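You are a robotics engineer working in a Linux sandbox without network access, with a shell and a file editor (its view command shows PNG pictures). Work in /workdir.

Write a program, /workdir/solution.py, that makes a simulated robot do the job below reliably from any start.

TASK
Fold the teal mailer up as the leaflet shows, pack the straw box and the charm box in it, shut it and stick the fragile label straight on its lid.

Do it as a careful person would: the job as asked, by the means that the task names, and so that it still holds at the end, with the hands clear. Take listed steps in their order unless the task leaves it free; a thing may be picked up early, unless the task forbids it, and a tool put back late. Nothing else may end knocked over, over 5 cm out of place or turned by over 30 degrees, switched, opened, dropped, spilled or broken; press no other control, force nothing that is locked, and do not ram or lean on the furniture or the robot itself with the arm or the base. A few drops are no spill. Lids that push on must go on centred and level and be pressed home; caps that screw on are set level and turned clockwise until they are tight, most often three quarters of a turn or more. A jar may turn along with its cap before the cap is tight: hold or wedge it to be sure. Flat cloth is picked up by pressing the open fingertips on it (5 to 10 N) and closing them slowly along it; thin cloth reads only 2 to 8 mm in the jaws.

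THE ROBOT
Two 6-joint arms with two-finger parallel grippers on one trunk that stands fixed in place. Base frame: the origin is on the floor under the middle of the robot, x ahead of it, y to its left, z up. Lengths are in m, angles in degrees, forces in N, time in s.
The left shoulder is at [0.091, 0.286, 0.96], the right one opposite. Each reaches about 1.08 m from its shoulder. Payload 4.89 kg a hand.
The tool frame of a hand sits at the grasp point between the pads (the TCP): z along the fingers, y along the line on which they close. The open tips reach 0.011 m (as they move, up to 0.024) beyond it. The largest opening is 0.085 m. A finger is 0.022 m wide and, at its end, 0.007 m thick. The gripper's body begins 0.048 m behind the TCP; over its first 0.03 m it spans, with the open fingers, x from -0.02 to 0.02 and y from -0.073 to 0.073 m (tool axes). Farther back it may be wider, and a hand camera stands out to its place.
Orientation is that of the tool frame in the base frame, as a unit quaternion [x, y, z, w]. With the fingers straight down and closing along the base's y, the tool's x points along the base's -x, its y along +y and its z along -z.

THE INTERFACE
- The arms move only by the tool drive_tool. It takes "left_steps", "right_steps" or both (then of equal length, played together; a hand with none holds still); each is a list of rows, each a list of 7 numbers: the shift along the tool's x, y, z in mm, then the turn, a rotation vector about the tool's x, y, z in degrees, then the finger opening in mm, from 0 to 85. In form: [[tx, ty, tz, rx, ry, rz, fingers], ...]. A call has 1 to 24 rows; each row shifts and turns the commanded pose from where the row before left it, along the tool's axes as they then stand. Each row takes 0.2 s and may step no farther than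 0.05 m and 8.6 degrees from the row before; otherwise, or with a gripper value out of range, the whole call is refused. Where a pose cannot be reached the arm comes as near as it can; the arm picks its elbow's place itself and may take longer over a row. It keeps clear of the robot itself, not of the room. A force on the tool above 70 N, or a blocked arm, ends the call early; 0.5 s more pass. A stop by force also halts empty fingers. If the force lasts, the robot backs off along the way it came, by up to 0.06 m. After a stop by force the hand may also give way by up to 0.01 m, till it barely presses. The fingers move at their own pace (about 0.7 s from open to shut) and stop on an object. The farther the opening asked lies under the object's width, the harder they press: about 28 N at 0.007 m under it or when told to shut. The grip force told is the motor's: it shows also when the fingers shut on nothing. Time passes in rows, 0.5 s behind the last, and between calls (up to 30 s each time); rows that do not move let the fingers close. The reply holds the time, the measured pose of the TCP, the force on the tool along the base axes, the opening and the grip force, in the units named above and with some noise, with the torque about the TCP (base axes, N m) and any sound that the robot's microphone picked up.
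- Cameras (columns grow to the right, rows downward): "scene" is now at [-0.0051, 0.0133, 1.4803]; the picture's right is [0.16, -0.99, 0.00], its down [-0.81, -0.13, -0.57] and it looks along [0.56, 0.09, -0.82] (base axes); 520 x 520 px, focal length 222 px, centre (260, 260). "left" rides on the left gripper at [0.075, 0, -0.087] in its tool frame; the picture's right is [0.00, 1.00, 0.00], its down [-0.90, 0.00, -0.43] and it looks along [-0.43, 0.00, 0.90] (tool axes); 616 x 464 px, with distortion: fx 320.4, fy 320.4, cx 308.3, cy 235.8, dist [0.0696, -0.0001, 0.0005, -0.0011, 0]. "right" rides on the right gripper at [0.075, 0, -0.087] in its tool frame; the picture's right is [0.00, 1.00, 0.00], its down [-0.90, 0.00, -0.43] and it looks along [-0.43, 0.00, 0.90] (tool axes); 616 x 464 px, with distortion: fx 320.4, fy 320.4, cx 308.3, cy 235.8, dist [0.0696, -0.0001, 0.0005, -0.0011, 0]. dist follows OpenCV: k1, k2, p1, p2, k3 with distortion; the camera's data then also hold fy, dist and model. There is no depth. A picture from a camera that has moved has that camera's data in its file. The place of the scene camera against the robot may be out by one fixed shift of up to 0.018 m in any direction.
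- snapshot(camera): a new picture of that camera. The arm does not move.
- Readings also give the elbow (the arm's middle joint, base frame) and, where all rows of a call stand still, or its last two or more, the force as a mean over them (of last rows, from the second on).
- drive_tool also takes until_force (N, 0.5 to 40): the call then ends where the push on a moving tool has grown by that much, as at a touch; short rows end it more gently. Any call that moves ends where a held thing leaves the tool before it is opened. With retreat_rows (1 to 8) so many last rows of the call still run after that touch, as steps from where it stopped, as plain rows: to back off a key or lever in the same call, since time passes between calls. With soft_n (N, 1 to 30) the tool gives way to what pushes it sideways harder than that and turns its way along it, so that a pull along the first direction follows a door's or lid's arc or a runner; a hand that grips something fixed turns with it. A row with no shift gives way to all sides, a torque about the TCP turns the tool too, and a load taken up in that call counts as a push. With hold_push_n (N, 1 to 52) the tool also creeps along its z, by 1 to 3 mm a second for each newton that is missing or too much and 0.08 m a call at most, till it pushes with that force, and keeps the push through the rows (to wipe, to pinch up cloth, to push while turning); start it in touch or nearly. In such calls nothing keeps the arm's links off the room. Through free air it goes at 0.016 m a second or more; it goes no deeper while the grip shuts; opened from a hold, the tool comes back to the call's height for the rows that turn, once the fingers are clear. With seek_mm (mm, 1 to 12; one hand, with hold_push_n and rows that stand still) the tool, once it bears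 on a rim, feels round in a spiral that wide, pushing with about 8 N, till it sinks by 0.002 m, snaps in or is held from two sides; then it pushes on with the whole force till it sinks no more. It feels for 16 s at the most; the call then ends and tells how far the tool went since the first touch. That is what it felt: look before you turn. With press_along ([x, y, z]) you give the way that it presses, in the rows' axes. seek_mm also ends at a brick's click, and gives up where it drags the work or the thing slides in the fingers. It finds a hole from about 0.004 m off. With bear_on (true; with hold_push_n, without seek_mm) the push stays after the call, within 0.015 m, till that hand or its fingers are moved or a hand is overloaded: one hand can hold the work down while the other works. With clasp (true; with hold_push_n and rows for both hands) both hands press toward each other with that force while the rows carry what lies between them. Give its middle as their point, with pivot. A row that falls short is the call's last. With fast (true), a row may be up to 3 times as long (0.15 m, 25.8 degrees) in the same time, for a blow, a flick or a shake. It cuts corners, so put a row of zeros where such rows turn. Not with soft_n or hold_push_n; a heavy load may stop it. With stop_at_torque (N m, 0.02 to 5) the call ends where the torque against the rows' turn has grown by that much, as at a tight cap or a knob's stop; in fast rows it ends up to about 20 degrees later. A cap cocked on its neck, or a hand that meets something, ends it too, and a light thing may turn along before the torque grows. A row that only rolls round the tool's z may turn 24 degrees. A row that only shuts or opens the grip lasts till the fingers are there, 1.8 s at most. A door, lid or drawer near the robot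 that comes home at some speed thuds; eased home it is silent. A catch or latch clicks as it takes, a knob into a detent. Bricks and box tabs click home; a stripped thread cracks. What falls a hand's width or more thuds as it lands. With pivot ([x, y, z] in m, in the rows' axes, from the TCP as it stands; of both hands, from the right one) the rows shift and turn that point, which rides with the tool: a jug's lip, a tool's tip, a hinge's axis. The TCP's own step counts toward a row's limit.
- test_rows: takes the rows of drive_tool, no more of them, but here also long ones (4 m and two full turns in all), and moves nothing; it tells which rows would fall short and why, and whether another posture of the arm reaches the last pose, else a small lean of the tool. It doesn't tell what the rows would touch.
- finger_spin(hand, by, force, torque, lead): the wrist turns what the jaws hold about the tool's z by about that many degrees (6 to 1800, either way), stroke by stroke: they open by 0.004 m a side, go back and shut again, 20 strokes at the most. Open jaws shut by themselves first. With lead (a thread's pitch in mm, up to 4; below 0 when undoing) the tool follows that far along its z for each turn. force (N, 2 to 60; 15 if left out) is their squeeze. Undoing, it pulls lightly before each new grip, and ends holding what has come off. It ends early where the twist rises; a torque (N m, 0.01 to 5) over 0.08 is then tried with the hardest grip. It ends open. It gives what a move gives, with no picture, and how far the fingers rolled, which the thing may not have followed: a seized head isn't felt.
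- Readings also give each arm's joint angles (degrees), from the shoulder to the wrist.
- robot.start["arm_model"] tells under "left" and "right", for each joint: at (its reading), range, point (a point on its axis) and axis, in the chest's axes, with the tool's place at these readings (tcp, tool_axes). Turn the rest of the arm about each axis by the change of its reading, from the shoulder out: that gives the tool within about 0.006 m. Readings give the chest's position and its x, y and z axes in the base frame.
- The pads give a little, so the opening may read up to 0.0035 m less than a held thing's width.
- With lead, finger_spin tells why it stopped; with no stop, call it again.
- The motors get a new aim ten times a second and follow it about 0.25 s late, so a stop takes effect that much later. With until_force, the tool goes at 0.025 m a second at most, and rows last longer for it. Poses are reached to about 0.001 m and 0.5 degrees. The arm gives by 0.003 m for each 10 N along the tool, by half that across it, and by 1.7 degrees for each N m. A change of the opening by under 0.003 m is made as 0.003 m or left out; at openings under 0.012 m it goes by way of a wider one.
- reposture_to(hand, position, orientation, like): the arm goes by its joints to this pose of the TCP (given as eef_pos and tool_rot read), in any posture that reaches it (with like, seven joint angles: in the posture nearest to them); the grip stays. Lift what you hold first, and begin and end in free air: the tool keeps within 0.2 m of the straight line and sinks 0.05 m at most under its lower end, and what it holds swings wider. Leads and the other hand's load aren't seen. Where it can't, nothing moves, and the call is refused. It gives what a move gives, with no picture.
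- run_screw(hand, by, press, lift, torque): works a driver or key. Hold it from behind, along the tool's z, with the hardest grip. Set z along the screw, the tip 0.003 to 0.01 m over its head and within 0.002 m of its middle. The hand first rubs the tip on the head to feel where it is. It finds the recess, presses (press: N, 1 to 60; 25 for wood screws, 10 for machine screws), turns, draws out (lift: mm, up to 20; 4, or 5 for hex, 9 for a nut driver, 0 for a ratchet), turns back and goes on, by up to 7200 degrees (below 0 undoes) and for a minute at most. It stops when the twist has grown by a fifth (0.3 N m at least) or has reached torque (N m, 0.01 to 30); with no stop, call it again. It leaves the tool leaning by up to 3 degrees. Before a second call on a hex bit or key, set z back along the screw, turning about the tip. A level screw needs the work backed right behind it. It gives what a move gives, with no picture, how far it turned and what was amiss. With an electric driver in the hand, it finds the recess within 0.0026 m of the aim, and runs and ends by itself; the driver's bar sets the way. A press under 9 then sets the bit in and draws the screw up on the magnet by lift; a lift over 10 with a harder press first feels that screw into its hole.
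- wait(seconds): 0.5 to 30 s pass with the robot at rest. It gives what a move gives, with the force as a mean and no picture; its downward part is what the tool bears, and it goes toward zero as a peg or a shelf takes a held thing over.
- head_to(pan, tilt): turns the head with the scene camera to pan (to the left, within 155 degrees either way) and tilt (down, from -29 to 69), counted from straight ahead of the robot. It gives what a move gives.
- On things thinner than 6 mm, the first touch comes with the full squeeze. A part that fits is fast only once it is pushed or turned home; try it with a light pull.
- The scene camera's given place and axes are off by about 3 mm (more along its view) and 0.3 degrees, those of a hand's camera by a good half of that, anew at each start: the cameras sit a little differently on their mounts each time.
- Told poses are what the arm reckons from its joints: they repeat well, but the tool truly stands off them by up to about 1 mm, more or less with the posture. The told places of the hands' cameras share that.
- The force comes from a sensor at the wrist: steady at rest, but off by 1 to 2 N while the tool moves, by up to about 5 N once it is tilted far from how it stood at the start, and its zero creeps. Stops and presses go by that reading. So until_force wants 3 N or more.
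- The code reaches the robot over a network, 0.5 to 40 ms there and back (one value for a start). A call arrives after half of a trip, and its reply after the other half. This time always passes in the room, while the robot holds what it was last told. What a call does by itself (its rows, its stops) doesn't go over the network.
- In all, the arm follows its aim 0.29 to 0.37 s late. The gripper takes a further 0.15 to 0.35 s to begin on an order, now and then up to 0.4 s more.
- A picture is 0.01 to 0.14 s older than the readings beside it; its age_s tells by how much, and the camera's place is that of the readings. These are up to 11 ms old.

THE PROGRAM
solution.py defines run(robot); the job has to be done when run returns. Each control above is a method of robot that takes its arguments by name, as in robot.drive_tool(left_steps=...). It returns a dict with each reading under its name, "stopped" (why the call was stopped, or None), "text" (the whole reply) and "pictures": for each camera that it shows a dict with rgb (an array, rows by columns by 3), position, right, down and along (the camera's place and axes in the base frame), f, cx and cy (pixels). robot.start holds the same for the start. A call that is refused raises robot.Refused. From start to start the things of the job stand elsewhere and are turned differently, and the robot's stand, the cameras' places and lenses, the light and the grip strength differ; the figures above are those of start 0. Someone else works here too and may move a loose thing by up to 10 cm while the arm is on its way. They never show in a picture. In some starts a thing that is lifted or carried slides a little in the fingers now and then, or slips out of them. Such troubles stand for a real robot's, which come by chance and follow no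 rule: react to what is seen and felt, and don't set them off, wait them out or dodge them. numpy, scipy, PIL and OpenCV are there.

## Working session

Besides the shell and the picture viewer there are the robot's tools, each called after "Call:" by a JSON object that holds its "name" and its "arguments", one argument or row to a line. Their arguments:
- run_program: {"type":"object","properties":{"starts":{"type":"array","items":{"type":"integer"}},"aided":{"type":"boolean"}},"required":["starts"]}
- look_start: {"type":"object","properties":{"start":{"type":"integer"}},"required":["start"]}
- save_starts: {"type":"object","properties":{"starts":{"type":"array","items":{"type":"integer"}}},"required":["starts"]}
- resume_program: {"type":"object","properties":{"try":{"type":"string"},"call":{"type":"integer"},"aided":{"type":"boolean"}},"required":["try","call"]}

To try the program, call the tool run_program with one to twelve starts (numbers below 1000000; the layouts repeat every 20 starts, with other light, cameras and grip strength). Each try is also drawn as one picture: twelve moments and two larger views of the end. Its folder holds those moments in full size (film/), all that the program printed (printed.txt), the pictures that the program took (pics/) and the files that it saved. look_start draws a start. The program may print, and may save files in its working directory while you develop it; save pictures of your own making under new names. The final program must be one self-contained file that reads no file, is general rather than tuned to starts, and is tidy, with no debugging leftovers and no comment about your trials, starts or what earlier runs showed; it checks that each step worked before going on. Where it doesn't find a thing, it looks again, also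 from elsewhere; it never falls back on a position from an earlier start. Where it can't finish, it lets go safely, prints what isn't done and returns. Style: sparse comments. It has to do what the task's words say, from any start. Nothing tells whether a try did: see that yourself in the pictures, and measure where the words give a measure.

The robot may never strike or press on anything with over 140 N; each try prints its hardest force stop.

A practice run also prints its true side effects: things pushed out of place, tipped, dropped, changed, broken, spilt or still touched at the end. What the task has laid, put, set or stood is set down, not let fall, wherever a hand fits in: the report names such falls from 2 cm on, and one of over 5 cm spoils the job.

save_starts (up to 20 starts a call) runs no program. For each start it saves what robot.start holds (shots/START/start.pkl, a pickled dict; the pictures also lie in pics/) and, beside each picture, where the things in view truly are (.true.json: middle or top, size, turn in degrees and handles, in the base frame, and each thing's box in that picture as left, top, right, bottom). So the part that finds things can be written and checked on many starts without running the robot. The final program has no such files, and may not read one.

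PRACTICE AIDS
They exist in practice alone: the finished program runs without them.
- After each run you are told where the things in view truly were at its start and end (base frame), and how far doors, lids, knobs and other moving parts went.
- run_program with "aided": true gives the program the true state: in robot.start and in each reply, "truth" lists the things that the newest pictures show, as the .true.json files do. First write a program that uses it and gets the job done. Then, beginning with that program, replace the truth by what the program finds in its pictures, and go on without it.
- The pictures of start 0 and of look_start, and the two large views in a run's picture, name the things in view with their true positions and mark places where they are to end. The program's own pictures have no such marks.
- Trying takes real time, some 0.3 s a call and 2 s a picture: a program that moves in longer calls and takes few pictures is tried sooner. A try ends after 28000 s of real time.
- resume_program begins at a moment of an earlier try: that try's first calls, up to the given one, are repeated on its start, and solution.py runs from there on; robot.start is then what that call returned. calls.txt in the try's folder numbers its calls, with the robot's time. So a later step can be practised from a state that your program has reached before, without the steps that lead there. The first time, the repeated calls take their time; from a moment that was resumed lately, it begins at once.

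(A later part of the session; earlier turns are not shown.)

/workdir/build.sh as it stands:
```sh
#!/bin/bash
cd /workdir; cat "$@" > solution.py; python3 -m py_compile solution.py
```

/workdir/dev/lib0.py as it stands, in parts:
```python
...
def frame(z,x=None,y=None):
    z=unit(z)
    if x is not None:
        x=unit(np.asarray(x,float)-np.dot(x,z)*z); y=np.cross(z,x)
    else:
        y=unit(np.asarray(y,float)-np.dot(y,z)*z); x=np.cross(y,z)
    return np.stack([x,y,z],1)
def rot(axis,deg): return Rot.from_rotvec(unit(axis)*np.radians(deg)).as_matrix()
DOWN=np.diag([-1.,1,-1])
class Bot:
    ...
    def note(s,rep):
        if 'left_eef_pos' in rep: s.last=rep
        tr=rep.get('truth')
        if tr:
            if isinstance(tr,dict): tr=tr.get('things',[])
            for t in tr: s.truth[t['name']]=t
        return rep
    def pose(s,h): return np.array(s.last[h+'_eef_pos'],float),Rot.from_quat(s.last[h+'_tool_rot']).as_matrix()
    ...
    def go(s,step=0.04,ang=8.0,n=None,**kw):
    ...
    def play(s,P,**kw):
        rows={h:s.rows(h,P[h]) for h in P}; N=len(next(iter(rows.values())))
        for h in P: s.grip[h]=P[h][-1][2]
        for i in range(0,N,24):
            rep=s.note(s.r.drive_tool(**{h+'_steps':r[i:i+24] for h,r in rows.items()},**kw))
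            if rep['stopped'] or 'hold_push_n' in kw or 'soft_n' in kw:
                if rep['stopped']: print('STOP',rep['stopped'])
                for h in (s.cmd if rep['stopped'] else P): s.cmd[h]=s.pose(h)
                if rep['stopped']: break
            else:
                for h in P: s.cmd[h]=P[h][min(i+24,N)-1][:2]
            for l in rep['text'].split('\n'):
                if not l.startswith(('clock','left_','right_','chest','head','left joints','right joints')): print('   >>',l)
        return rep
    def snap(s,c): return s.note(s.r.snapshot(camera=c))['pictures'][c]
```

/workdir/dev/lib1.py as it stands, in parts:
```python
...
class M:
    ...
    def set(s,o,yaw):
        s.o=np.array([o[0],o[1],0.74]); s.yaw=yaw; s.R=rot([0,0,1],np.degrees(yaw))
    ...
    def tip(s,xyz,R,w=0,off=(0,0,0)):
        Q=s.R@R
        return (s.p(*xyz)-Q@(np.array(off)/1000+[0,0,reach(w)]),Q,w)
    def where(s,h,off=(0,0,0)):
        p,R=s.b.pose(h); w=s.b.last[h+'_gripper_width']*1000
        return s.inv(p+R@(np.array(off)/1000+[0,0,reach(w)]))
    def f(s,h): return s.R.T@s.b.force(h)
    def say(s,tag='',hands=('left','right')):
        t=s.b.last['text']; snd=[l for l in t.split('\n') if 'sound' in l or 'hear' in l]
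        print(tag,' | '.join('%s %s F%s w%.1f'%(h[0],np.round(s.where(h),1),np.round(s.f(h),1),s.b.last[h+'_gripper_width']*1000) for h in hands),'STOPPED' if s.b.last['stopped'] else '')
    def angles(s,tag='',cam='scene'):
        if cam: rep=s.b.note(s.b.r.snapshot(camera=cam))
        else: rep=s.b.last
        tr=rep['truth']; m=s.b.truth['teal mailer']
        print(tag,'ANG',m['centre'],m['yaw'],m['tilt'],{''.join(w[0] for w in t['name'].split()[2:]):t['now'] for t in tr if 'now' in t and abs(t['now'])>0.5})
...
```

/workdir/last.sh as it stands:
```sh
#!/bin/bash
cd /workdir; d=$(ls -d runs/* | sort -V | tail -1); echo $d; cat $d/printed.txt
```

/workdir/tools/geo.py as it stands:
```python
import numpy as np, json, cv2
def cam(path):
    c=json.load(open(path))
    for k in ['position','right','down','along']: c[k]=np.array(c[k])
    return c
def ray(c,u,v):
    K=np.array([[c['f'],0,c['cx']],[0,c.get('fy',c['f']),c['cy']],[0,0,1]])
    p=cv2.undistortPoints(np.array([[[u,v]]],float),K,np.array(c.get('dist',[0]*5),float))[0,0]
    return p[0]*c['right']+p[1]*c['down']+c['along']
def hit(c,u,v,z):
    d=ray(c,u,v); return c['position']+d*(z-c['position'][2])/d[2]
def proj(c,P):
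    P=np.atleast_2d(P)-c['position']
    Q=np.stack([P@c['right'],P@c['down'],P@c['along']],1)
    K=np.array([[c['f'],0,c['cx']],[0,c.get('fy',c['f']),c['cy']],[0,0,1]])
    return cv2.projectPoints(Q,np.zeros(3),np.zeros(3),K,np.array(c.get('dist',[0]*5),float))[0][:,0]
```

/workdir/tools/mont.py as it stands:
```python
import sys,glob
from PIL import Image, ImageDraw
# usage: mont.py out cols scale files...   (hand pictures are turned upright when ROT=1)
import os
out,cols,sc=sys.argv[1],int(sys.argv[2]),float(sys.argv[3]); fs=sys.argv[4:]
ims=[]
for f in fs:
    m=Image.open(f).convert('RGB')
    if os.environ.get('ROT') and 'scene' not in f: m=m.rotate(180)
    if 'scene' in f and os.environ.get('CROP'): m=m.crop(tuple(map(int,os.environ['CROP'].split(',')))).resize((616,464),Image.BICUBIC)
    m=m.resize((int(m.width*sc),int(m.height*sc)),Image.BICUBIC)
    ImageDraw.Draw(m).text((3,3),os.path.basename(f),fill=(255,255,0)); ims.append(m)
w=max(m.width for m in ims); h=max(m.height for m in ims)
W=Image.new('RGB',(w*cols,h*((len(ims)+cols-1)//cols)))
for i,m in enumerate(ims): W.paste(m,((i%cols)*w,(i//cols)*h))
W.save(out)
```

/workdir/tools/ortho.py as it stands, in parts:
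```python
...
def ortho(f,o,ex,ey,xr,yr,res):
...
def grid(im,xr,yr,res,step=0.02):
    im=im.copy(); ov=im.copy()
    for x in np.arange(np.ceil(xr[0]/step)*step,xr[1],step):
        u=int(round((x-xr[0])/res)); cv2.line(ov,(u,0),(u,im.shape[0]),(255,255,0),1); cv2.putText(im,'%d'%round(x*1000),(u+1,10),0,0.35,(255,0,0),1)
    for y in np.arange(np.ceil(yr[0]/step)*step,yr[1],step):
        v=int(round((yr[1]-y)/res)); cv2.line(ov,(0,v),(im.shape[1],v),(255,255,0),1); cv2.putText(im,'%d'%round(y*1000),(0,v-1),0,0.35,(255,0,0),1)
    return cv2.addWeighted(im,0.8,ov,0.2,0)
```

Call:
{"name": "run_program", "arguments": {
  "starts": [10],
  "aided": true
}}

```text
start 10: the program ran to its end; ended at 32 s after 28 calls; force stops 0; side effects: order box is still touched; picture: runs/007_start10/film.png
truly, at the start (base frame, m): teal mailer middle [0.615, 0.034, 0.741], turned -86.0 degrees; straw box middle [0.575, 0.396, 0.749], turned -69.0 degrees; teal mailer inside top [0.619, 0.034, 0.743], turned -86.0 degrees; charm box middle [0.681, 0.387, 0.75], turned -96.0 degrees; fragile label middle [0.612, -0.296, 0.815], turned -103.0 degrees; teal mailer right front ear middle [0.528, -0.108, 0.741], turned to -0.0 degrees (shut 90.0, open 0.0); teal mailer right wall top middle [0.629, -0.142, 0.741], turned to 0.0 degrees (shut 90.0, open 0.0); teal mailer right outer wall middle [0.626, -0.107, 0.741], turned to 0.0 degrees (shut 90.0, open 0.0); teal mailer right inner wall middle [0.631, -0.178, 0.741], turned to 0.0 degrees (shut 90.0, open 0.0); label feeder middle [0.649, -0.305, 0.777], turned -103.0 degrees; teal mailer front wall middle [0.517, 0.026, 0.741], turned to 0.0 degrees (shut 90.0, open 0.0); teal mailer right back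 ear middle [0.723, -0.093, 0.741], turned to 0.0 degrees (shut 90.0, open 0.0); teal mailer left front ear middle [0.507, 0.161, 0.741], turned to -0.0 degrees (shut 90.0, open 0.0); teal mailer left inner wall middle [0.599, 0.246, 0.741], turned to 0.0 degrees (shut 90.0, open 0.0); teal mailer left wall top middle [0.602, 0.21, 0.741], turned to 0.0 degrees (shut 90.0, open 0.0); teal mailer left outer wall middle [0.604, 0.175, 0.741], turned to 0.0 degrees (shut 90.0, open 0.0)
truly, at the end (base frame, m): teal mailer middle [0.615, 0.033, 0.741], turned -85.0 degrees; straw box middle [0.575, 0.396, 0.749], turned -69.0 degrees; teal mailer inside top [0.619, 0.034, 0.743], turned -85.0 degrees; charm box middle [0.681, 0.387, 0.75], turned -96.0 degrees; fragile label middle [0.612, -0.296, 0.815], turned -103.0 degrees; teal mailer back wall middle [0.714, 0.042, 0.741], turned to 0.0 degrees (shut 90.0, open 0.0); teal mailer front wall middle [0.52, 0.025, 0.755], turned to 25.4 degrees (shut 90.0, open 0.0); teal mailer left back ear middle [0.702, 0.176, 0.742], turned to 0.0 degrees (shut 90.0, open 0.0); teal mailer right front ear middle [0.532, -0.109, 0.755], turned to -0.0 degrees (shut 90.0, open 0.0); teal mailer left outer wall middle [0.604, 0.174, 0.742], turned to 0.0 degrees (shut 90.0, open 0.0); teal mailer lid middle [0.811, 0.05, 0.742], turned to -0.0 degrees (shut 90.0, open 0.0); teal mailer right back ear middle [0.724, -0.093, 0.742], turned to 0.0 degrees (shut 90.0, open 0.0); teal mailer right outer wall middle [0.627, -0.107, 0.742], turned to 0.0 degrees (shut 90.0, open 0.0); teal mailer left wall top middle [0.601, 0.21, 0.742], turned to -0.0 degrees (shut 90.0, open 0.0); teal mailer left lid wing middle [0.802, 0.171, 0.742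], turned to 0.0 degrees (shut 90.0, open 0.0); teal mailer left front ear middle [0.51, 0.16, 0.755], turned to -0.0 degrees (shut 90.0, open 0.0)
truly, parts that move: teal mailer right front ear turns from 90 (shut) to 0 (open) degrees: -0 at the start, -0 to -0 on the way, -0 at the end; teal mailer right wall top turns from 90 (shut) to 0 (open) degrees: 0 at the start, 0 to 0 on the way, 0 at the end; teal mailer right outer wall turns from 90 (shut) to 0 (open) degrees: 0 at the start, 0 to 0 on the way, 0 at the end; teal mailer right inner wall turns from 90 (shut) to 0 (open) degrees: 0 at the start, 0 to 0 on the way, 0 at the end; teal mailer front wall turns from 90 (shut) to 0 (open) degrees: 0 at the start, 0 to 58.1 on the way, 25.4 at the end; teal mailer right back ear turns from 90 (shut) to 0 (open) degrees: 0 at the start, 0 to 0 on the way, 0 at the end; teal mailer left front ear turns from 90 (shut) to 0 (open) degrees: -0 at the start, -0 to -0 on the way, -0 at the end; teal mailer left inner wall turns from 90 (shut) to 0 (open) degrees: 0 at the start, 0 to 0 on the way, 0 at the end
.7 29.1] w85.6 | r [  39.4 -152.1    0.3] F[ 0.1  0.4 -0.1] w0.0 
in -143 l [-10.4  44.7   4.4] F[-3.1  7.7 29.2] w85.6 | r [  39.7 -142.7   -0.2] F[ 0.3 -0.4 -0.3] w0.0 
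in -141 l [-10.4  44.7   4.4] F[-2.9  7.6 29. ] w85.6 | r [  39.6 -142.4   -0. ] F[ 0.6 -4.1  0.7] w0.0 
in -139 l [-10.4  44.7   4.4] F[-2.9  7.4 29. ] w85.6 | r [  39.8 -142.4   -0. ] F[ 1.1 -7.7  1.2] w0.0 
in -138 l [-10.4  44.7   4.4] F[-3.   7.8 28.7] w85.6 | r [  39.8 -142.3   -0. ] F[  1.6 -10.5   1.5] w0.0 
in -137 l [-10.4  44.7   4.4] F[-2.8  8.  28.8] w85.6 | r [  39.8 -142.4    0.1] F[  1.7 -13.5   2.3] w0.0 
in -136 l [-10.4  44.7   4.4] F[-3.1  8.5 28.4] w85.6 | r [  39.8 -142.2    0.1] F[  2.  -16.3   3. ] w0.0 
arc 3 l [-10.4  44.8   4.4] F[-2.6  8.7 28.2] w85.6 | r [  40.  -142.4    1.1] F[  1.8 -15.   -0.5] w0.0 
 ANG [0.615, 0.034, 0.741] -85.0 0 {'fw': 0.6}
arc 6 l [-10.3  44.9   4.4] F[-2.7  8.4 28.4] w85.6 | r [  40.  -142.     3.7] F[  0.8 -14.6  -1.5] w0.0 
 ANG [0.615, 0.034, 0.741] -85.0 0 {'fw': 3.3}
arc 8 l [-10.3  45.    4.4] F[-2.6  8.6 28.5] w85.6 | r [  40.2 -141.5    6.2] F[  0.7 -14.2  -1.5] w0.0 
 ANG [0.615, 0.034, 0.742] -85.0 0 {'fw': 5.0}
arc 10 l [-10.3  45.    4.4] F[-2.6  8.7 28.4] w85.6 | r [  40.2 -141.     8.4] F[  0.1 -13.2  -1.9] w0.0 
 ANG [0.615, 0.034, 0.742] -85.0 0 {'fw': 7.3}
arc 13 l [-10.2  44.9   4.4] F[-2.2  8.8 28.4] w85.6 | r [  40.4 -140.7   11.4] F[  0.3 -13.9  -1.9] w0.0 
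 ANG [0.615, 0.034, 0.742] -85.0 0 {'fw': 9.8}
arc 16 l [-10.2  45.1   4.4] F[-2.5  9.3 28.2] w85.6 | r [  40.6 -140.    13.7] F[  1.8 -15.7  -1.4] w0.0 
 ANG [0.615, 0.033, 0.742] -85.0 0 {'fw': 11.8}
arc 20 l [-10.2  45.2   4.5] F[-2.3  9.5 28.2] w85.6 | r [  40.9 -139.4   17.7] F[  4.  -16.3  -1.4] w0.0 
 ANG [0.616, 0.033, 0.742] -85.0 1 {'bw': 0.7, 'fw': 13.6}
arc 30 l [-10.2  45.3   4.4] F[-1.8 10.5 27.9] w85.6 | r [  40.9 -134.9   28.5] F[  2.5 -18.6   3.1] w0.0 
 ANG [0.616, 0.033, 0.741] -85.0 0 {'fw': 25.8}
arc 45 l [-10.   45.3   4.5] F[-2.3 10.7 27.6] w85.6 | r [  40.5 -125.    43.4] F[  2.7 -18.5   9.7] w0.0 
 ANG [0.616, 0.033, 0.741] -85.0 0 {'fw': 41.7}
arc 60 l [-10.   45.3   4.5] F[-2.3 10.6 27.6] w85.6 | r [  40.4 -110.8   55.5] F[  5.5 -14.9  14.9] w0.0 
 ANG [0.616, 0.033, 0.741] -85.0 0 {'fw': 58.0}
 ANG [0.616, 0.033, 0.741] -85.0 0 {'fw': 58.1}
off l [-9.9 45.1  4.5] F[-2.4  9.1 28.9] w85.6 | r [  40.3 -160.6   59.5] F[-0.1  0.5  0.1] w0.0 
 ANG [0.616, 0.033, 0.741] -85.0 0 {'fw': 25.4}
 ANG [0.615, 0.033, 0.741] -85.0 0 {'fw': 25.4}
```

```bash
cd /workdir; ./last.sh
```

```text
runs/007_start10
over l [-9.6 45.1 80.1] F[0.3 1.  1.6] w85.2 | r [  39.6 -152.1   60.3] F[-0.2 -0.1  0.1] w0.0 
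near l [-10.5  45.1   9.8] F[0.3 0.3 1. ] w85.2 | r [  39.4 -151.7    7.8] F[0.2 0.1 0. ] w0.0 
press l [-10.5  44.8   4.4] F[-3.5  7.6 29.1] w85.6 | r [  39.4 -151.9    8.1] F[ 0.3 -0.  -0.2] w0.0 
touch l [-10.4  44.8   4.4] F[-3.3  7.7 29.1] w85.6 | r [  39.4 -152.1    0.3] F[ 0.1  0.4 -0.1] w0.0 
in -143 l [-10.4  44.7   4.4] F[-3.1  7.7 29.2] w85.6 | r [  39.7 -142.7   -0.2] F[ 0.3 -0.4 -0.3] w0.0 
in -141 l [-10.4  44.7   4.4] F[-2.9  7.6 29. ] w85.6 | r [  39.6 -142.4   -0. ] F[ 0.6 -4.1  0.7] w0.0 
in -139 l [-10.4  44.7   4.4] F[-2.9  7.4 29. ] w85.6 | r [  39.8 -142.4   -0. ] F[ 1.1 -7.7  1.2] w0.0 
in -138 l [-10.4  44.7   4.4] F[-3.   7.8 28.7] w85.6 | r [  39.8 -142.3   -0. ] F[  1.6 -10.5   1.5] w0.0 
in -137 l [-10.4  44.7   4.4] F[-2.8  8.  28.8] w85.6 | r [  39.8 -142.4    0.1] F[  1.7 -13.5   2.3] w0.0 
in -136 l [-10.4  44.7   4.4] F[-3.1  8.5 28.4] w85.6 | r [  39.8 -142.2    0.1] F[  2.  -16.3   3. ] w0.0 
arc 3 l [-10.4  44.8   4.4] F[-2.6  8.7 28.2] w85.6 | r [  40.  -142.4    1.1] F[  1.8 -15.   -0.5] w0.0 
 ANG [0.615, 0.034, 0.741] -85.0 0 {'fw': 0.6}
arc 6 l [-10.3  44.9   4.4] F[-2.7  8.4 28.4] w85.6 | r [  40.  -142.     3.7] F[  0.8 -14.6  -1.5] w0.0 
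 ANG [0.615, 0.034, 0.741] -85.0 0 {'fw': 3.3}
arc 8 l [-10.3  45.    4.4] F[-2.6  8.6 28.5] w85.6 | r [  40.2 -141.5    6.2] F[  0.7 -14.2  -1.5] w0.0 
 ANG [0.615, 0.034, 0.742] -85.0 0 {'fw': 5.0}
arc 10 l [-10.3  45.    4.4] F[-2.6  8.7 28.4] w85.6 | r [  40.2 -141.     8.4] F[  0.1 -13.2  -1.9] w0.0 
 ANG [0.615, 0.034, 0.742] -85.0 0 {'fw': 7.3}
arc 13 l [-10.2  44.9   4.4] F[-2.2  8.8 28.4] w85.6 | r [  40.4 -140.7   11.4] F[  0.3 -13.9  -1.9] w0.0 
 ANG [0.615, 0.034, 0.742] -85.0 0 {'fw': 9.8}
arc 16 l [-10.2  45.1   4.4] F[-2.5  9.3 28.2] w85.6 | r [  40.6 -140.    13.7] F[  1.8 -15.7  -1.4] w0.0 
 ANG [0.615, 0.033, 0.742] -85.0 0 {'fw': 11.8}
arc 20 l [-10.2  45.2   4.5] F[-2.3  9.5 28.2] w85.6 | r [  40.9 -139.4   17.7] F[  4.  -16.3  -1.4] w0.0 
 ANG [0.616, 0.033, 0.742] -85.0 1 {'bw': 0.7, 'fw': 13.6}
arc 30 l [-10.2  45.3   4.4] F[-1.8 10.5 27.9] w85.6 | r [  40.9 -134.9   28.5] F[  2.5 -18.6   3.1] w0.0 
 ANG [0.616, 0.033, 0.741] -85.0 0 {'fw': 25.8}
arc 45 l [-10.   45.3   4.5] F[-2.3 10.7 27.6] w85.6 | r [  40.5 -125.    43.4] F[  2.7 -18.5   9.7] w0.0 
 ANG [0.616, 0.033, 0.741] -85.0 0 {'fw': 41.7}
arc 60 l [-10.   45.3   4.5] F[-2.3 10.6 27.6] w85.6 | r [  40.4 -110.8   55.5] F[  5.5 -14.9  14.9] w0.0 
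 ANG [0.616, 0.033, 0.741] -85.0 0 {'fw': 58.0}
 ANG [0.616, 0.033, 0.741] -85.0 0 {'fw': 58.1}
off l [-9.9 45.1  4.5] F[-2.4  9.1 28.9] w85.6 | r [  40.3 -160.6   59.5] F[-0.1  0.5  0.1] w0.0 
 ANG [0.616, 0.033, 0.741] -85.0 0 {'fw': 25.4}
 ANG [0.615, 0.033, 0.741] -85.0 0 {'fw': 25.4}
```

```bash
cd /workdir; cat > dev/e3.py <<'E'
def run(robot):
    b=Bot(robot); m=M(b); m.set([0.615,0.034],np.radians(-85.6))
    RR=frame([0,0,-1],x=[0,-1,0])
    def T(a,r=55):
        t=np.radians(a); off=11 if a<=140 else 11*(180-a)/40
        return m.tip((40,-66.5-r*np.cos(t)-1.5*np.sin(t)-off,1.5+r*np.sin(t)-1.5*np.cos(t)),RR)
    def arc(a0,a1,r=55):
        n=int(abs(a1-a0)/6)+1
        b.play({'right':[T(a,r) for a in np.linspace(a0,a1,n+1)]})
    b.go(right=m.tip((40,-150,20),RR))
    b.go(right=m.tip((40,-140,22),RR)); m.say('a'); m.angles(cam=None)
    b.play({'right':[m.tip((40,-66.5-64*np.cos(t)-11,64*np.sin(t)-6),RR) for t in np.radians(np.linspace(25,70,8))]}); m.say('a'); m.angles(cam=None)
    a0=70
    for a in (90,90,90,110,110,130,130,150,150,165):
        arc(a0,a); m.say('fold %d'%a,('right',)); m.angles(cam=None)
        if a==110: b.note(robot.wait(seconds=5)); m.say('  wait',('right',))
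        for k in (10,20,30,45):
            arc(a-k+10,a-k); m.say('   back %d'%k,('right',)); m.angles('   ',cam=None)
        a0=a-45
    b.go(right=m.tip((40,-130,80),RR))
    m.angles()
    b.note(robot.wait(seconds=20)); m.angles()
E
./build.sh dev/lib0.py dev/lib1.py dev/e3.py; cat runs/007_start10/calls.txt | tail -8
```

```text
21 24.2 s drive_tool
22 24.2 s snapshot
23 24.3 s snapshot
24 26.1 s drive_tool
25 26.1 s snapshot
26 26.2 s snapshot
27 31.7 s wait
28 31.7 s snapshot
```

Call:
{"name": "resume_program", "arguments": {
  "try": "007_start10",
  "call": 28,
  "aided": true
}}

```text
start 10: the program ran to its end; ended at 145 s after 59 calls; force stops 0; side effects: order box is still touched; picture: runs/008_start10/film.png
truly, at the start (base frame, m): teal mailer middle [0.615, 0.034, 0.741], turned -86.0 degrees; straw box middle [0.575, 0.396, 0.749], turned -69.0 degrees; teal mailer inside top [0.619, 0.034, 0.743], turned -86.0 degrees; charm box middle [0.681, 0.387, 0.75], turned -96.0 degrees; fragile label middle [0.612, -0.296, 0.815], turned -103.0 degrees; teal mailer right front ear middle [0.528, -0.108, 0.741], turned to -0.0 degrees (shut 90.0, open 0.0); teal mailer right wall top middle [0.629, -0.142, 0.741], turned to 0.0 degrees (shut 90.0, open 0.0); teal mailer right outer wall middle [0.626, -0.107, 0.741], turned to 0.0 degrees (shut 90.0, open 0.0); teal mailer right inner wall middle [0.631, -0.178, 0.741], turned to 0.0 degrees (shut 90.0, open 0.0); label feeder middle [0.649, -0.305, 0.777], turned -103.0 degrees; teal mailer front wall middle [0.517, 0.026, 0.741], turned to 0.0 degrees (shut 90.0, open 0.0); teal mailer right back ear middle [0.723, -0.093, 0.741], turned to 0.0 degrees (shut 90.0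, open 0.0); teal mailer left front ear middle [0.507, 0.161, 0.741], turned to -0.0 degrees (shut 90.0, open 0.0); teal mailer left inner wall middle [0.599, 0.246, 0.741], turned to 0.0 degrees (shut 90.0, open 0.0); teal mailer left wall top middle [0.602, 0.21, 0.741], turned to 0.0 degrees (shut 90.0, open 0.0); teal mailer left outer wall middle [0.604, 0.175, 0.741], turned to 0.0 degrees (shut 90.0, open 0.0)
truly, at the end (base frame, m): teal mailer middle [0.615, 0.033, 0.741], turned -85.0 degrees; straw box middle [0.575, 0.396, 0.749], turned -69.0 degrees; teal mailer inside top [0.619, 0.033, 0.743], turned -85.0 degrees; charm box middle [0.681, 0.387, 0.75], turned -96.0 degrees; fragile label middle [0.612, -0.296, 0.815], turned -103.0 degrees; teal mailer back wall middle [0.714, 0.042, 0.741], turned to 0.0 degrees (shut 90.0, open 0.0); teal mailer front wall middle [0.548, 0.027, 0.774], turned to 88.4 degrees (shut 90.0, open 0.0); teal mailer right front ear middle [0.542, -0.103, 0.772], turned to -36.5 degrees (shut 90.0, open 0.0); teal mailer left back ear middle [0.7, 0.176, 0.742], turned to 0.2 degrees (shut 90.0, open 0.0); teal mailer left outer wall middle [0.602, 0.173, 0.742], turned to 0.3 degrees (shut 90.0, open 0.0); teal mailer lid middle [0.811, 0.051, 0.742], turned to -0.0 degrees (shut 90.0, open 0.0); teal mailer right back ear middle [0.725, -0.092, 0.742], turned to 0.1 degrees (shut 90.0, open 0.0); teal mailer right outer wall middle [0.628, -0.107, 0.742], turned to 0.2 degrees (shut 90.0, open 0.0); teal mailer left wall top middle [0.599, 0.209, 0.742], turned to 0.1 degrees (shut 90.0, open 0.0); teal mailer left front ear middle [0.518, 0.153, 0.772], turned to -36.5 degrees (shut 90.0, open 0.0); teal mailer left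 lid wing middle [0.801, 0.172, 0.742], turned to 0.1 degrees (shut 90.0, open 0.0)
truly, parts that move: teal mailer right front ear turns from 90 (shut) to 0 (open) degrees: -0 at the start, -76.1 to -0 on the way, -36.5 at the end; teal mailer right wall top turns from 90 (shut) to 0 (open) degrees: 0 at the start, 0 to 0 on the way, -0 at the end; teal mailer right outer wall turns from 90 (shut) to 0 (open) degrees: 0 at the start, 0 to 0.2 on the way, 0.2 at the end; teal mailer right inner wall turns from 90 (shut) to 0 (open) degrees: 0 at the start, 0 to 0 on the way, 0 at the end; teal mailer front wall turns from 90 (shut) to 0 (open) degrees: 0 at the start, 0 to 160.9 on the way, 88.4 at the end; teal mailer right back ear turns from 90 (shut) to 0 (open) degrees: 0 at the start, 0 to 0.1 on the way, 0.1 at the end; teal mailer left front ear turns from 90 (shut) to 0 (open) degrees: -0 at the start, -76.1 to -0 on the way, -36.5 at the end; teal mailer left inner wall turns from 90 (shut) to 0 (open) degrees: 0 at the start, 0 to 0 on the way, 0 at the end
2  53.6] F[-0.4 -1.7 -0.8] w0.0 
    ANG [0.614, 0.033, 0.741] -85.0 0 {'fw': 110.3}
   back 30 r [ 39.5 -69.1  55.3] F[ 0.2 -0.7 -0.2] w0.0 
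    ANG [0.614, 0.033, 0.741] -85.0 0 {'fw': 100.7}
   back 45 r [ 39.  -83.7  55.6] F[ 0.   0.3 -0.1] w0.0 
    ANG [0.614, 0.033, 0.741] -85.0 0 {'fw': 86.4}
fold 150 r [ 39.5 -32.8  33.5] F[  2.5 -16.    9.2] w0.0 
 ANG [0.614, 0.033, 0.741] -85.0 0 {'fw': 146.0, 'rfe': -22.6, 'lfe': -22.6}
   back 10 r [ 39.3 -35.7  38.6] F[ 0.2 -0.7  2.1] w0.0 
    ANG [0.614, 0.033, 0.741] -85.0 0 {'fw': 139.8, 'rfe': -15.0, 'lfe': -15.0}
   back 20 r [ 39.5 -43.9  44.5] F[ 0.8 -0.8  0.5] w0.0 
    ANG [0.614, 0.033, 0.741] -85.0 0 {'fw': 129.9, 'rfe': -10.1, 'lfe': -10.1}
   back 30 r [ 39.6 -51.2  49.5] F[-0.4 -0.8  0.4] w0.0 
    ANG [0.614, 0.033, 0.741] -85.0 0 {'fw': 120.5, 'rfe': -10.1, 'lfe': -10.1}
   back 45 r [ 39.2 -64.3  54.9] F[ 0.1 -0.4 -0.1] w0.0 
    ANG [0.614, 0.033, 0.741] -85.0 0 {'fw': 105.7, 'rfe': -10.1, 'lfe': -10.1}
fold 150 r [ 39.4 -31.7  32.3] F[  1.4 -13.6   8.2] w0.0 
 ANG [0.614, 0.033, 0.741] -85.0 0 {'fw': 147.2, 'rfe': -27.6, 'lfe': -27.6}
   back 10 r [ 39.4 -36.5  38.3] F[-0.2 -1.   1.3] w0.0 
    ANG [0.614, 0.033, 0.741] -85.0 0 {'fw': 139.7, 'rfe': -15.1, 'lfe': -15.1}
   back 20 r [ 39.4 -43.8  44.3] F[-0.1 -0.6  0.9] w0.0 
    ANG [0.614, 0.033, 0.741] -85.0 0 {'fw': 130.2, 'rfe': -11.2, 'lfe': -11.2}
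   back 30 r [ 39.6 -50.9  49.9] F[ 0.2 -0.5  0.9] w0.0 
    ANG [0.614, 0.033, 0.741] -85.0 0 {'fw': 120.6, 'rfe': -11.2, 'lfe': -11.2}
   back 45 r [ 39.9 -65.   54.6] F[-0.2 -0.5  0.1] w0.0 
    ANG [0.614, 0.033, 0.741] -85.0 0 {'fw': 105.6, 'rfe': -11.2, 'lfe': -11.2}
fold 165 r [ 38.6 -20.9  21.4] F[  1.8 -15.3  14.6] w0.0 
 ANG [0.616, 0.033, 0.741] -85.0 0 {'fw': 160.9, 'rfe': -76.1, 'lfe': -76.1}
   back 10 r [ 39.3 -23.5  27.4] F[-0.3 -0.9  3.4] w0.0 
    ANG [0.616, 0.033, 0.741] -85.0 0 {'fw': 154.9, 'rfe': -62.5, 'lfe': -62.5}
   back 20 r [ 39.7 -31.2  33.8] F[0.2 0.5 1.5] w0.0 
    ANG [0.616, 0.033, 0.741] -85.0 0 {'fw': 145.6, 'rfe': -36.5, 'lfe': -36.5}
   back 30 r [ 39.3 -39.6  40.7] F[-0.9 -0.   0.6] w0.0 
    ANG [0.616, 0.033, 0.741] -85.0 0 {'fw': 134.3, 'rfe': -36.5, 'lfe': -36.5}
   back 45 r [ 39.8 -51.7  48.9] F[ 0.1 -0.6 -0.3] w0.0 
    ANG [0.616, 0.033, 0.741] -85.0 0 {'fw': 119.0, 'rfe': -36.5, 'lfe': -36.5}
 ANG [0.616, 0.033, 0.741] -85.0 0 {'fw': 88.5, 'rfe': -36.5, 'lfe': -36.5}
 ANG [0.615, 0.033, 0.741] -85.0 0 {'fw': 88.4, 'rfe': -36.5, 'lfe': -36.5}
```

```bash
cd /workdir; ./last.sh | sed 's/ANG \[[^]]*\]//' | paste - - | head -80
```

```text
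runs/008_start10	a l [-9.8 44.8  4.4] F[-2.   8.2 29.2] w85.6 | r [  39.3 -140.2   22.6] F[ 0.1 -0.7 -0.7] w0.0 
  -85.0 0 {'fw': 25.4}	a l [-9.8 44.7  4.4] F[-1.6  8.4 28.7] w85.6 | r [  39.1 -101.3   54.8] F[-1.1 -4.7  0.9] w0.0 
  -85.0 0 {'fw': 69.1}	fold 90 r [ 39.  -80.2  56.9] F[-0.  -3.9  1.4] w0.0 
  -85.0 0 {'fw': 88.3}	   back 10 r [ 39.4 -89.1  55.5] F[ 0.5 -1.9  1.1] w0.0 
     -85.0 0 {'fw': 80.4}	   back 20 r [ 39.3 -98.1  52.6] F[ 0.7 -1.7  0.7] w0.0 
     -85.0 0 {'fw': 72.3}	   back 30 r [  39.6 -106.3   48.3] F[ 0.  -0.7 -0.2] w0.0 
     -85.0 0 {'fw': 64.4}	   back 45 r [  39.9 -117.8   39.3] F[-0.3 -1.   0.6] w0.0 
     -85.0 0 {'fw': 52.8}	fold 90 r [ 39.5 -79.7  55.9] F[-0.3 -3.9 -0.9] w0.0 
  -85.0 0 {'fw': 89.0}	   back 10 r [ 39.7 -88.9  54.9] F[-0.1 -1.3 -0.2] w0.0 
     -85.0 0 {'fw': 80.9}	   back 20 r [ 39.6 -98.1  52.7] F[ 0.  -0.8 -1.1] w0.0 
     -85.0 0 {'fw': 72.5}	   back 30 r [  39.5 -106.5   48.5] F[-0.9 -1.5 -0.5] w0.0 
     -85.0 0 {'fw': 64.6}	   back 45 r [  39.2 -117.6   39. ] F[-0.2 -0.4  0.5] w0.0 
     -85.0 0 {'fw': 53.0}	fold 90 r [ 39.2 -80.   55.8] F[-0.3 -3.1 -0.9] w0.0 
  -85.0 0 {'fw': 89.0}	   back 10 r [ 39.6 -89.   54.7] F[-0.5 -0.9 -0.6] w0.0 
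     -85.0 0 {'fw': 80.8}	   back 20 r [ 39.5 -97.9  52.6] F[ 0.3 -0.7  1.2] w0.0 
     -85.0 0 {'fw': 73.0}	   back 30 r [  39.8 -106.3   48.2] F[ 0.  -0.8  0.8] w0.0 
     -85.0 0 {'fw': 65.0}	   back 45 r [  39.8 -117.1   39.2] F[-0.  -0.1  0. ] w0.0 
     -85.0 0 {'fw': 53.6}	fold 110 r [ 39.3 -60.9  53.5] F[ 1.4 -4.1  0.7] w0.0 
  -85.0 0 {'fw': 109.1}	  wait r [ 39.3 -60.8  53.5] F[ 1.1 -3.6  0.3] w0.0 
   back 10 r [ 39.5 -70.   55.7] F[-0.7 -1.7 -0.3] w0.0 	     -85.0 0 {'fw': 99.5}
   back 20 r [ 39.8 -78.9  56.4] F[ 0.2 -1.2 -0.7] w0.0 	     -85.0 0 {'fw': 90.3}
   back 30 r [ 39.6 -88.6  54.8] F[-0.3 -0.6 -0.1] w0.0 	     -85.0 0 {'fw': 81.4}
   back 45 r [  39.2 -102.4   50. ] F[0.2 0.1 0. ] w0.0 	     -85.0 0 {'fw': 69.1}
fold 110 r [ 38.8 -60.7  53.6] F[-1.4 -3.6  1.2] w0.0 	  -85.0 0 {'fw': 109.4}
  wait r [ 38.9 -60.6  53.6] F[-1.1 -3.5  0.8] w0.0 	   back 10 r [ 39.5 -70.   55.5] F[ 0.4 -1.4  0.1] w0.0 
     -85.0 0 {'fw': 99.6}	   back 20 r [ 39.5 -79.1  56.2] F[-0.6 -1.1 -0.8] w0.0 
     -85.0 0 {'fw': 90.4}	   back 30 r [ 39.6 -88.6  54.9] F[-0.3 -0.9  0.5] w0.0 
     -85.0 0 {'fw': 81.7}	   back 45 r [  39.9 -102.2   50.3] F[-0.2 -0.1  0. ] w0.0 
     -85.0 0 {'fw': 69.4}	fold 130 r [ 39.2 -43.7  44.6] F[-0.2 -3.3  1.5] w0.0 
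  -85.0 0 {'fw': 129.8}	   back 10 r [ 39.1 -51.9  49.8] F[-0.1 -2.1 -0.1] w0.0 
     -85.0 0 {'fw': 119.8}	   back 20 r [ 39.4 -59.7  53.4] F[ 0.3 -0.9  0.8] w0.0 
     -85.0 0 {'fw': 110.7}	   back 30 r [ 39.7 -69.1  55. ] F[-0.4 -1.3  0. ] w0.0 
     -85.0 0 {'fw': 100.8}	   back 45 r [ 39.3 -83.6  56.2] F[-0.3 -0.1 -0.4] w0.0 
     -85.0 0 {'fw': 86.4}	fold 130 r [ 39.1 -43.7  44.3] F[ 0.4 -2.9  1.8] w0.0 
  -85.0 0 {'fw': 129.8}	   back 10 r [ 39.2 -51.7  49.6] F[ 0.2 -1.5 -0.1] w0.0 
     -85.0 0 {'fw': 120.0}	   back 20 r [ 39.2 -60.2  53.6] F[-0.4 -1.7 -0.8] w0.0 
     -85.0 0 {'fw': 110.3}	   back 30 r [ 39.5 -69.1  55.3] F[ 0.2 -0.7 -0.2] w0.0 
     -85.0 0 {'fw': 100.7}	   back 45 r [ 39.  -83.7  55.6] F[ 0.   0.3 -0.1] w0.0 
     -85.0 0 {'fw': 86.4}	fold 150 r [ 39.5 -32.8  33.5] F[  2.5 -16.    9.2] w0.0 
  -85.0 0 {'fw': 146.0, 'rfe': -22.6, 'lfe': -22.6}	   back 10 r [ 39.3 -35.7  38.6] F[ 0.2 -0.7  2.1] w0.0 
     -85.0 0 {'fw': 139.8, 'rfe': -15.0, 'lfe': -15.0}	   back 20 r [ 39.5 -43.9  44.5] F[ 0.8 -0.8  0.5] w0.0 
     -85.0 0 {'fw': 129.9, 'rfe': -10.1, 'lfe': -10.1}	   back 30 r [ 39.6 -51.2  49.5] F[-0.4 -0.8  0.4] w0.0 
     -85.0 0 {'fw': 120.5, 'rfe': -10.1, 'lfe': -10.1}	   back 45 r [ 39.2 -64.3  54.9] F[ 0.1 -0.4 -0.1] w0.0 
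     -85.0 0 {'fw': 105.7, 'rfe': -10.1, 'lfe': -10.1}	fold 150 r [ 39.4 -31.7  32.3] F[  1.4 -13.6   8.2] w0.0 
  -85.0 0 {'fw': 147.2, 'rfe': -27.6, 'lfe': -27.6}	   back 10 r [ 39.4 -36.5  38.3] F[-0.2 -1.   1.3] w0.0 
     -85.0 0 {'fw': 139.7, 'rfe': -15.1, 'lfe': -15.1}	   back 20 r [ 39.4 -43.8  44.3] F[-0.1 -0.6  0.9] w0.0 
     -85.0 0 {'fw': 130.2, 'rfe': -11.2, 'lfe': -11.2}	   back 30 r [ 39.6 -50.9  49.9] F[ 0.2 -0.5  0.9] w0.0 
     -85.0 0 {'fw': 120.6, 'rfe': -11.2, 'lfe': -11.2}	   back 45 r [ 39.9 -65.   54.6] F[-0.2 -0.5  0.1] w0.0 
     -85.0 0 {'fw': 105.6, 'rfe': -11.2, 'lfe': -11.2}	fold 165 r [ 38.6 -20.9  21.4] F[  1.8 -15.3  14.6] w0.0 
  -85.0 0 {'fw': 160.9, 'rfe': -76.1, 'lfe': -76.1}	   back 10 r [ 39.3 -23.5  27.4] F[-0.3 -0.9  3.4] w0.0 
     -85.0 0 {'fw': 154.9, 'rfe': -62.5, 'lfe': -62.5}	   back 20 r [ 39.7 -31.2  33.8] F[0.2 0.5 1.5] w0.0 
     -85.0 0 {'fw': 145.6, 'rfe': -36.5, 'lfe': -36.5}	   back 30 r [ 39.3 -39.6  40.7] F[-0.9 -0.   0.6] w0.0 
     -85.0 0 {'fw': 134.3, 'rfe': -36.5, 'lfe': -36.5}	   back 45 r [ 39.8 -51.7  48.9] F[ 0.1 -0.6 -0.3] w0.0 
     -85.0 0 {'fw': 119.0, 'rfe': -36.5, 'lfe': -36.5}	  -85.0 0 {'fw': 88.5, 'rfe': -36.5, 'lfe': -36.5}
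  -85.0 0 {'fw': 88.4, 'rfe': -36.5, 'lfe': -36.5}	
```

```bash
cd /workdir
python3 - <<'E'
import sys; sys.path.insert(0,'tools')
from ortho import *
xr=(-0.75,0.75); yr=(0.3,1.25); res=0.004
ims=[]
for s in range(20):
    im=ortho(f'shots/{s}/pics/000_scene.png',np.array([0,0,0.74]),np.array([0,-1,0.]),np.array([1.,0,0]),xr,yr,res)
    im=grid(im,xr,yr,res,0.2); cv2.putText(im,str(s),(340,230),0,0.6,(255,255,0),2); ims.append(im)
Image.fromarray(np.vstack([np.hstack(ims[i:i+4]) for i in range(0,20,4)])).save('view/a.png')
E
```

```text
(no output)
```

View /workdir/view/a.png

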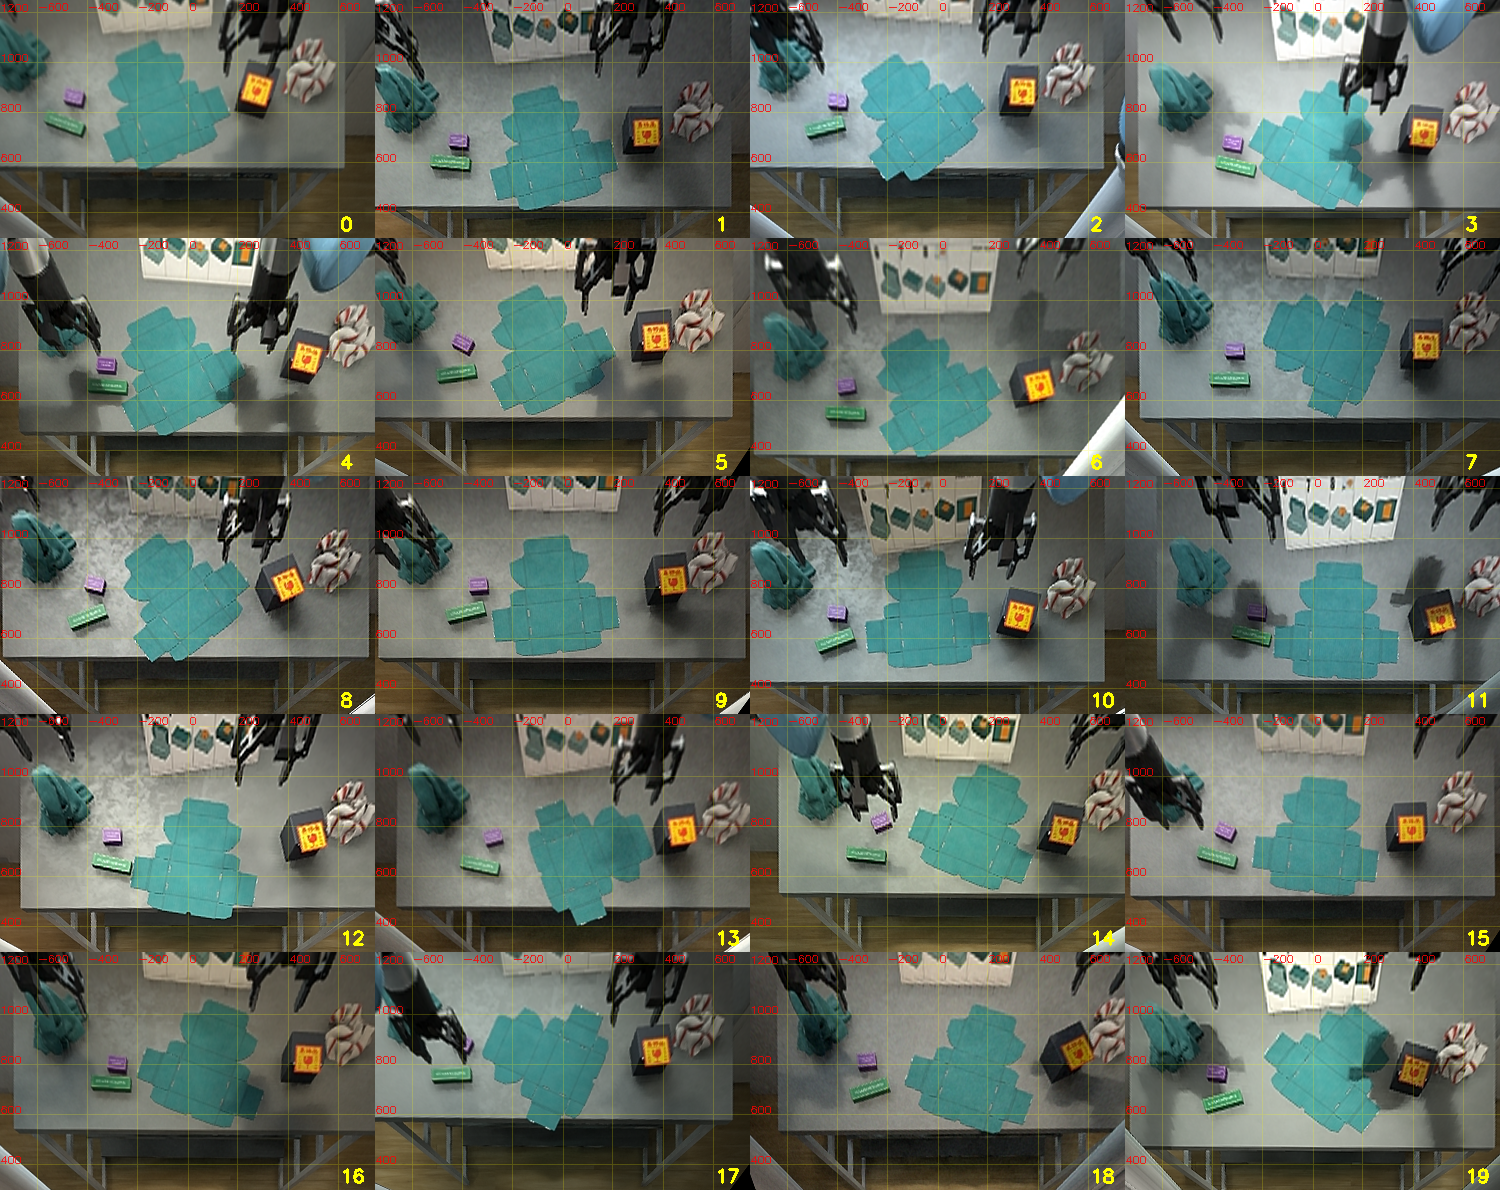

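```bash
cd /workdir; cat > dev/e4.py <<'E'
def run(robot):
    b=Bot(robot); m=M(b); m.set([0.58,-0.30],np.radians(-90))
    V=frame([0,0,-1],x=[0,-1,0])
    b.go(right=m.tip((0,0,150),V))
    for w,axis,angs in ((0,[1,0,0],(0,8,15,30,45,-8,-15,-30)),(0,[0,1,0],(8,15,30,45,60,-15)),(30,[0,1,0],(0,8,15,30,45)),(85,[0,1,0],(0,))):
        for a in angs:
            R=rot(axis,a)@V
            b.go(right=m.tip((0,0,30),R,w))
            lo=(w/2*np.sin(np.radians(abs(a))))
            b.go(right=m.tip((0,0,lo+8),R,w))
            b.go(right=m.tip((0,0,lo-6),R,w),step=0.001,until_force=5)
            print(w,axis,a,np.round(m.where('right'),1),np.round(m.f('right'),1),'net',round(m.where('right')[2]-lo,1))
            b.go(right=m.tip((0,0,30),R,w))
    b.go(right=m.tip((0,0,200),V,0)); b.snap('right')
    rep=b.go(right=([1.1,-0.3,1.0],DOWN)); print(b.pose('right')[0], rep['stopped'])
    b.go(right=m.tip((0,0,200),V,0)); print(m.where('right'))
E
sed -i "s/print('STOP',rep\['stopped'\])/print('STOP',rep['stopped'][:110]) if 'until_force' not in kw else 0/" dev/lib0.py
./build.sh dev/lib0.py dev/lib1.py dev/e4.py
```

```text
(no output)
```

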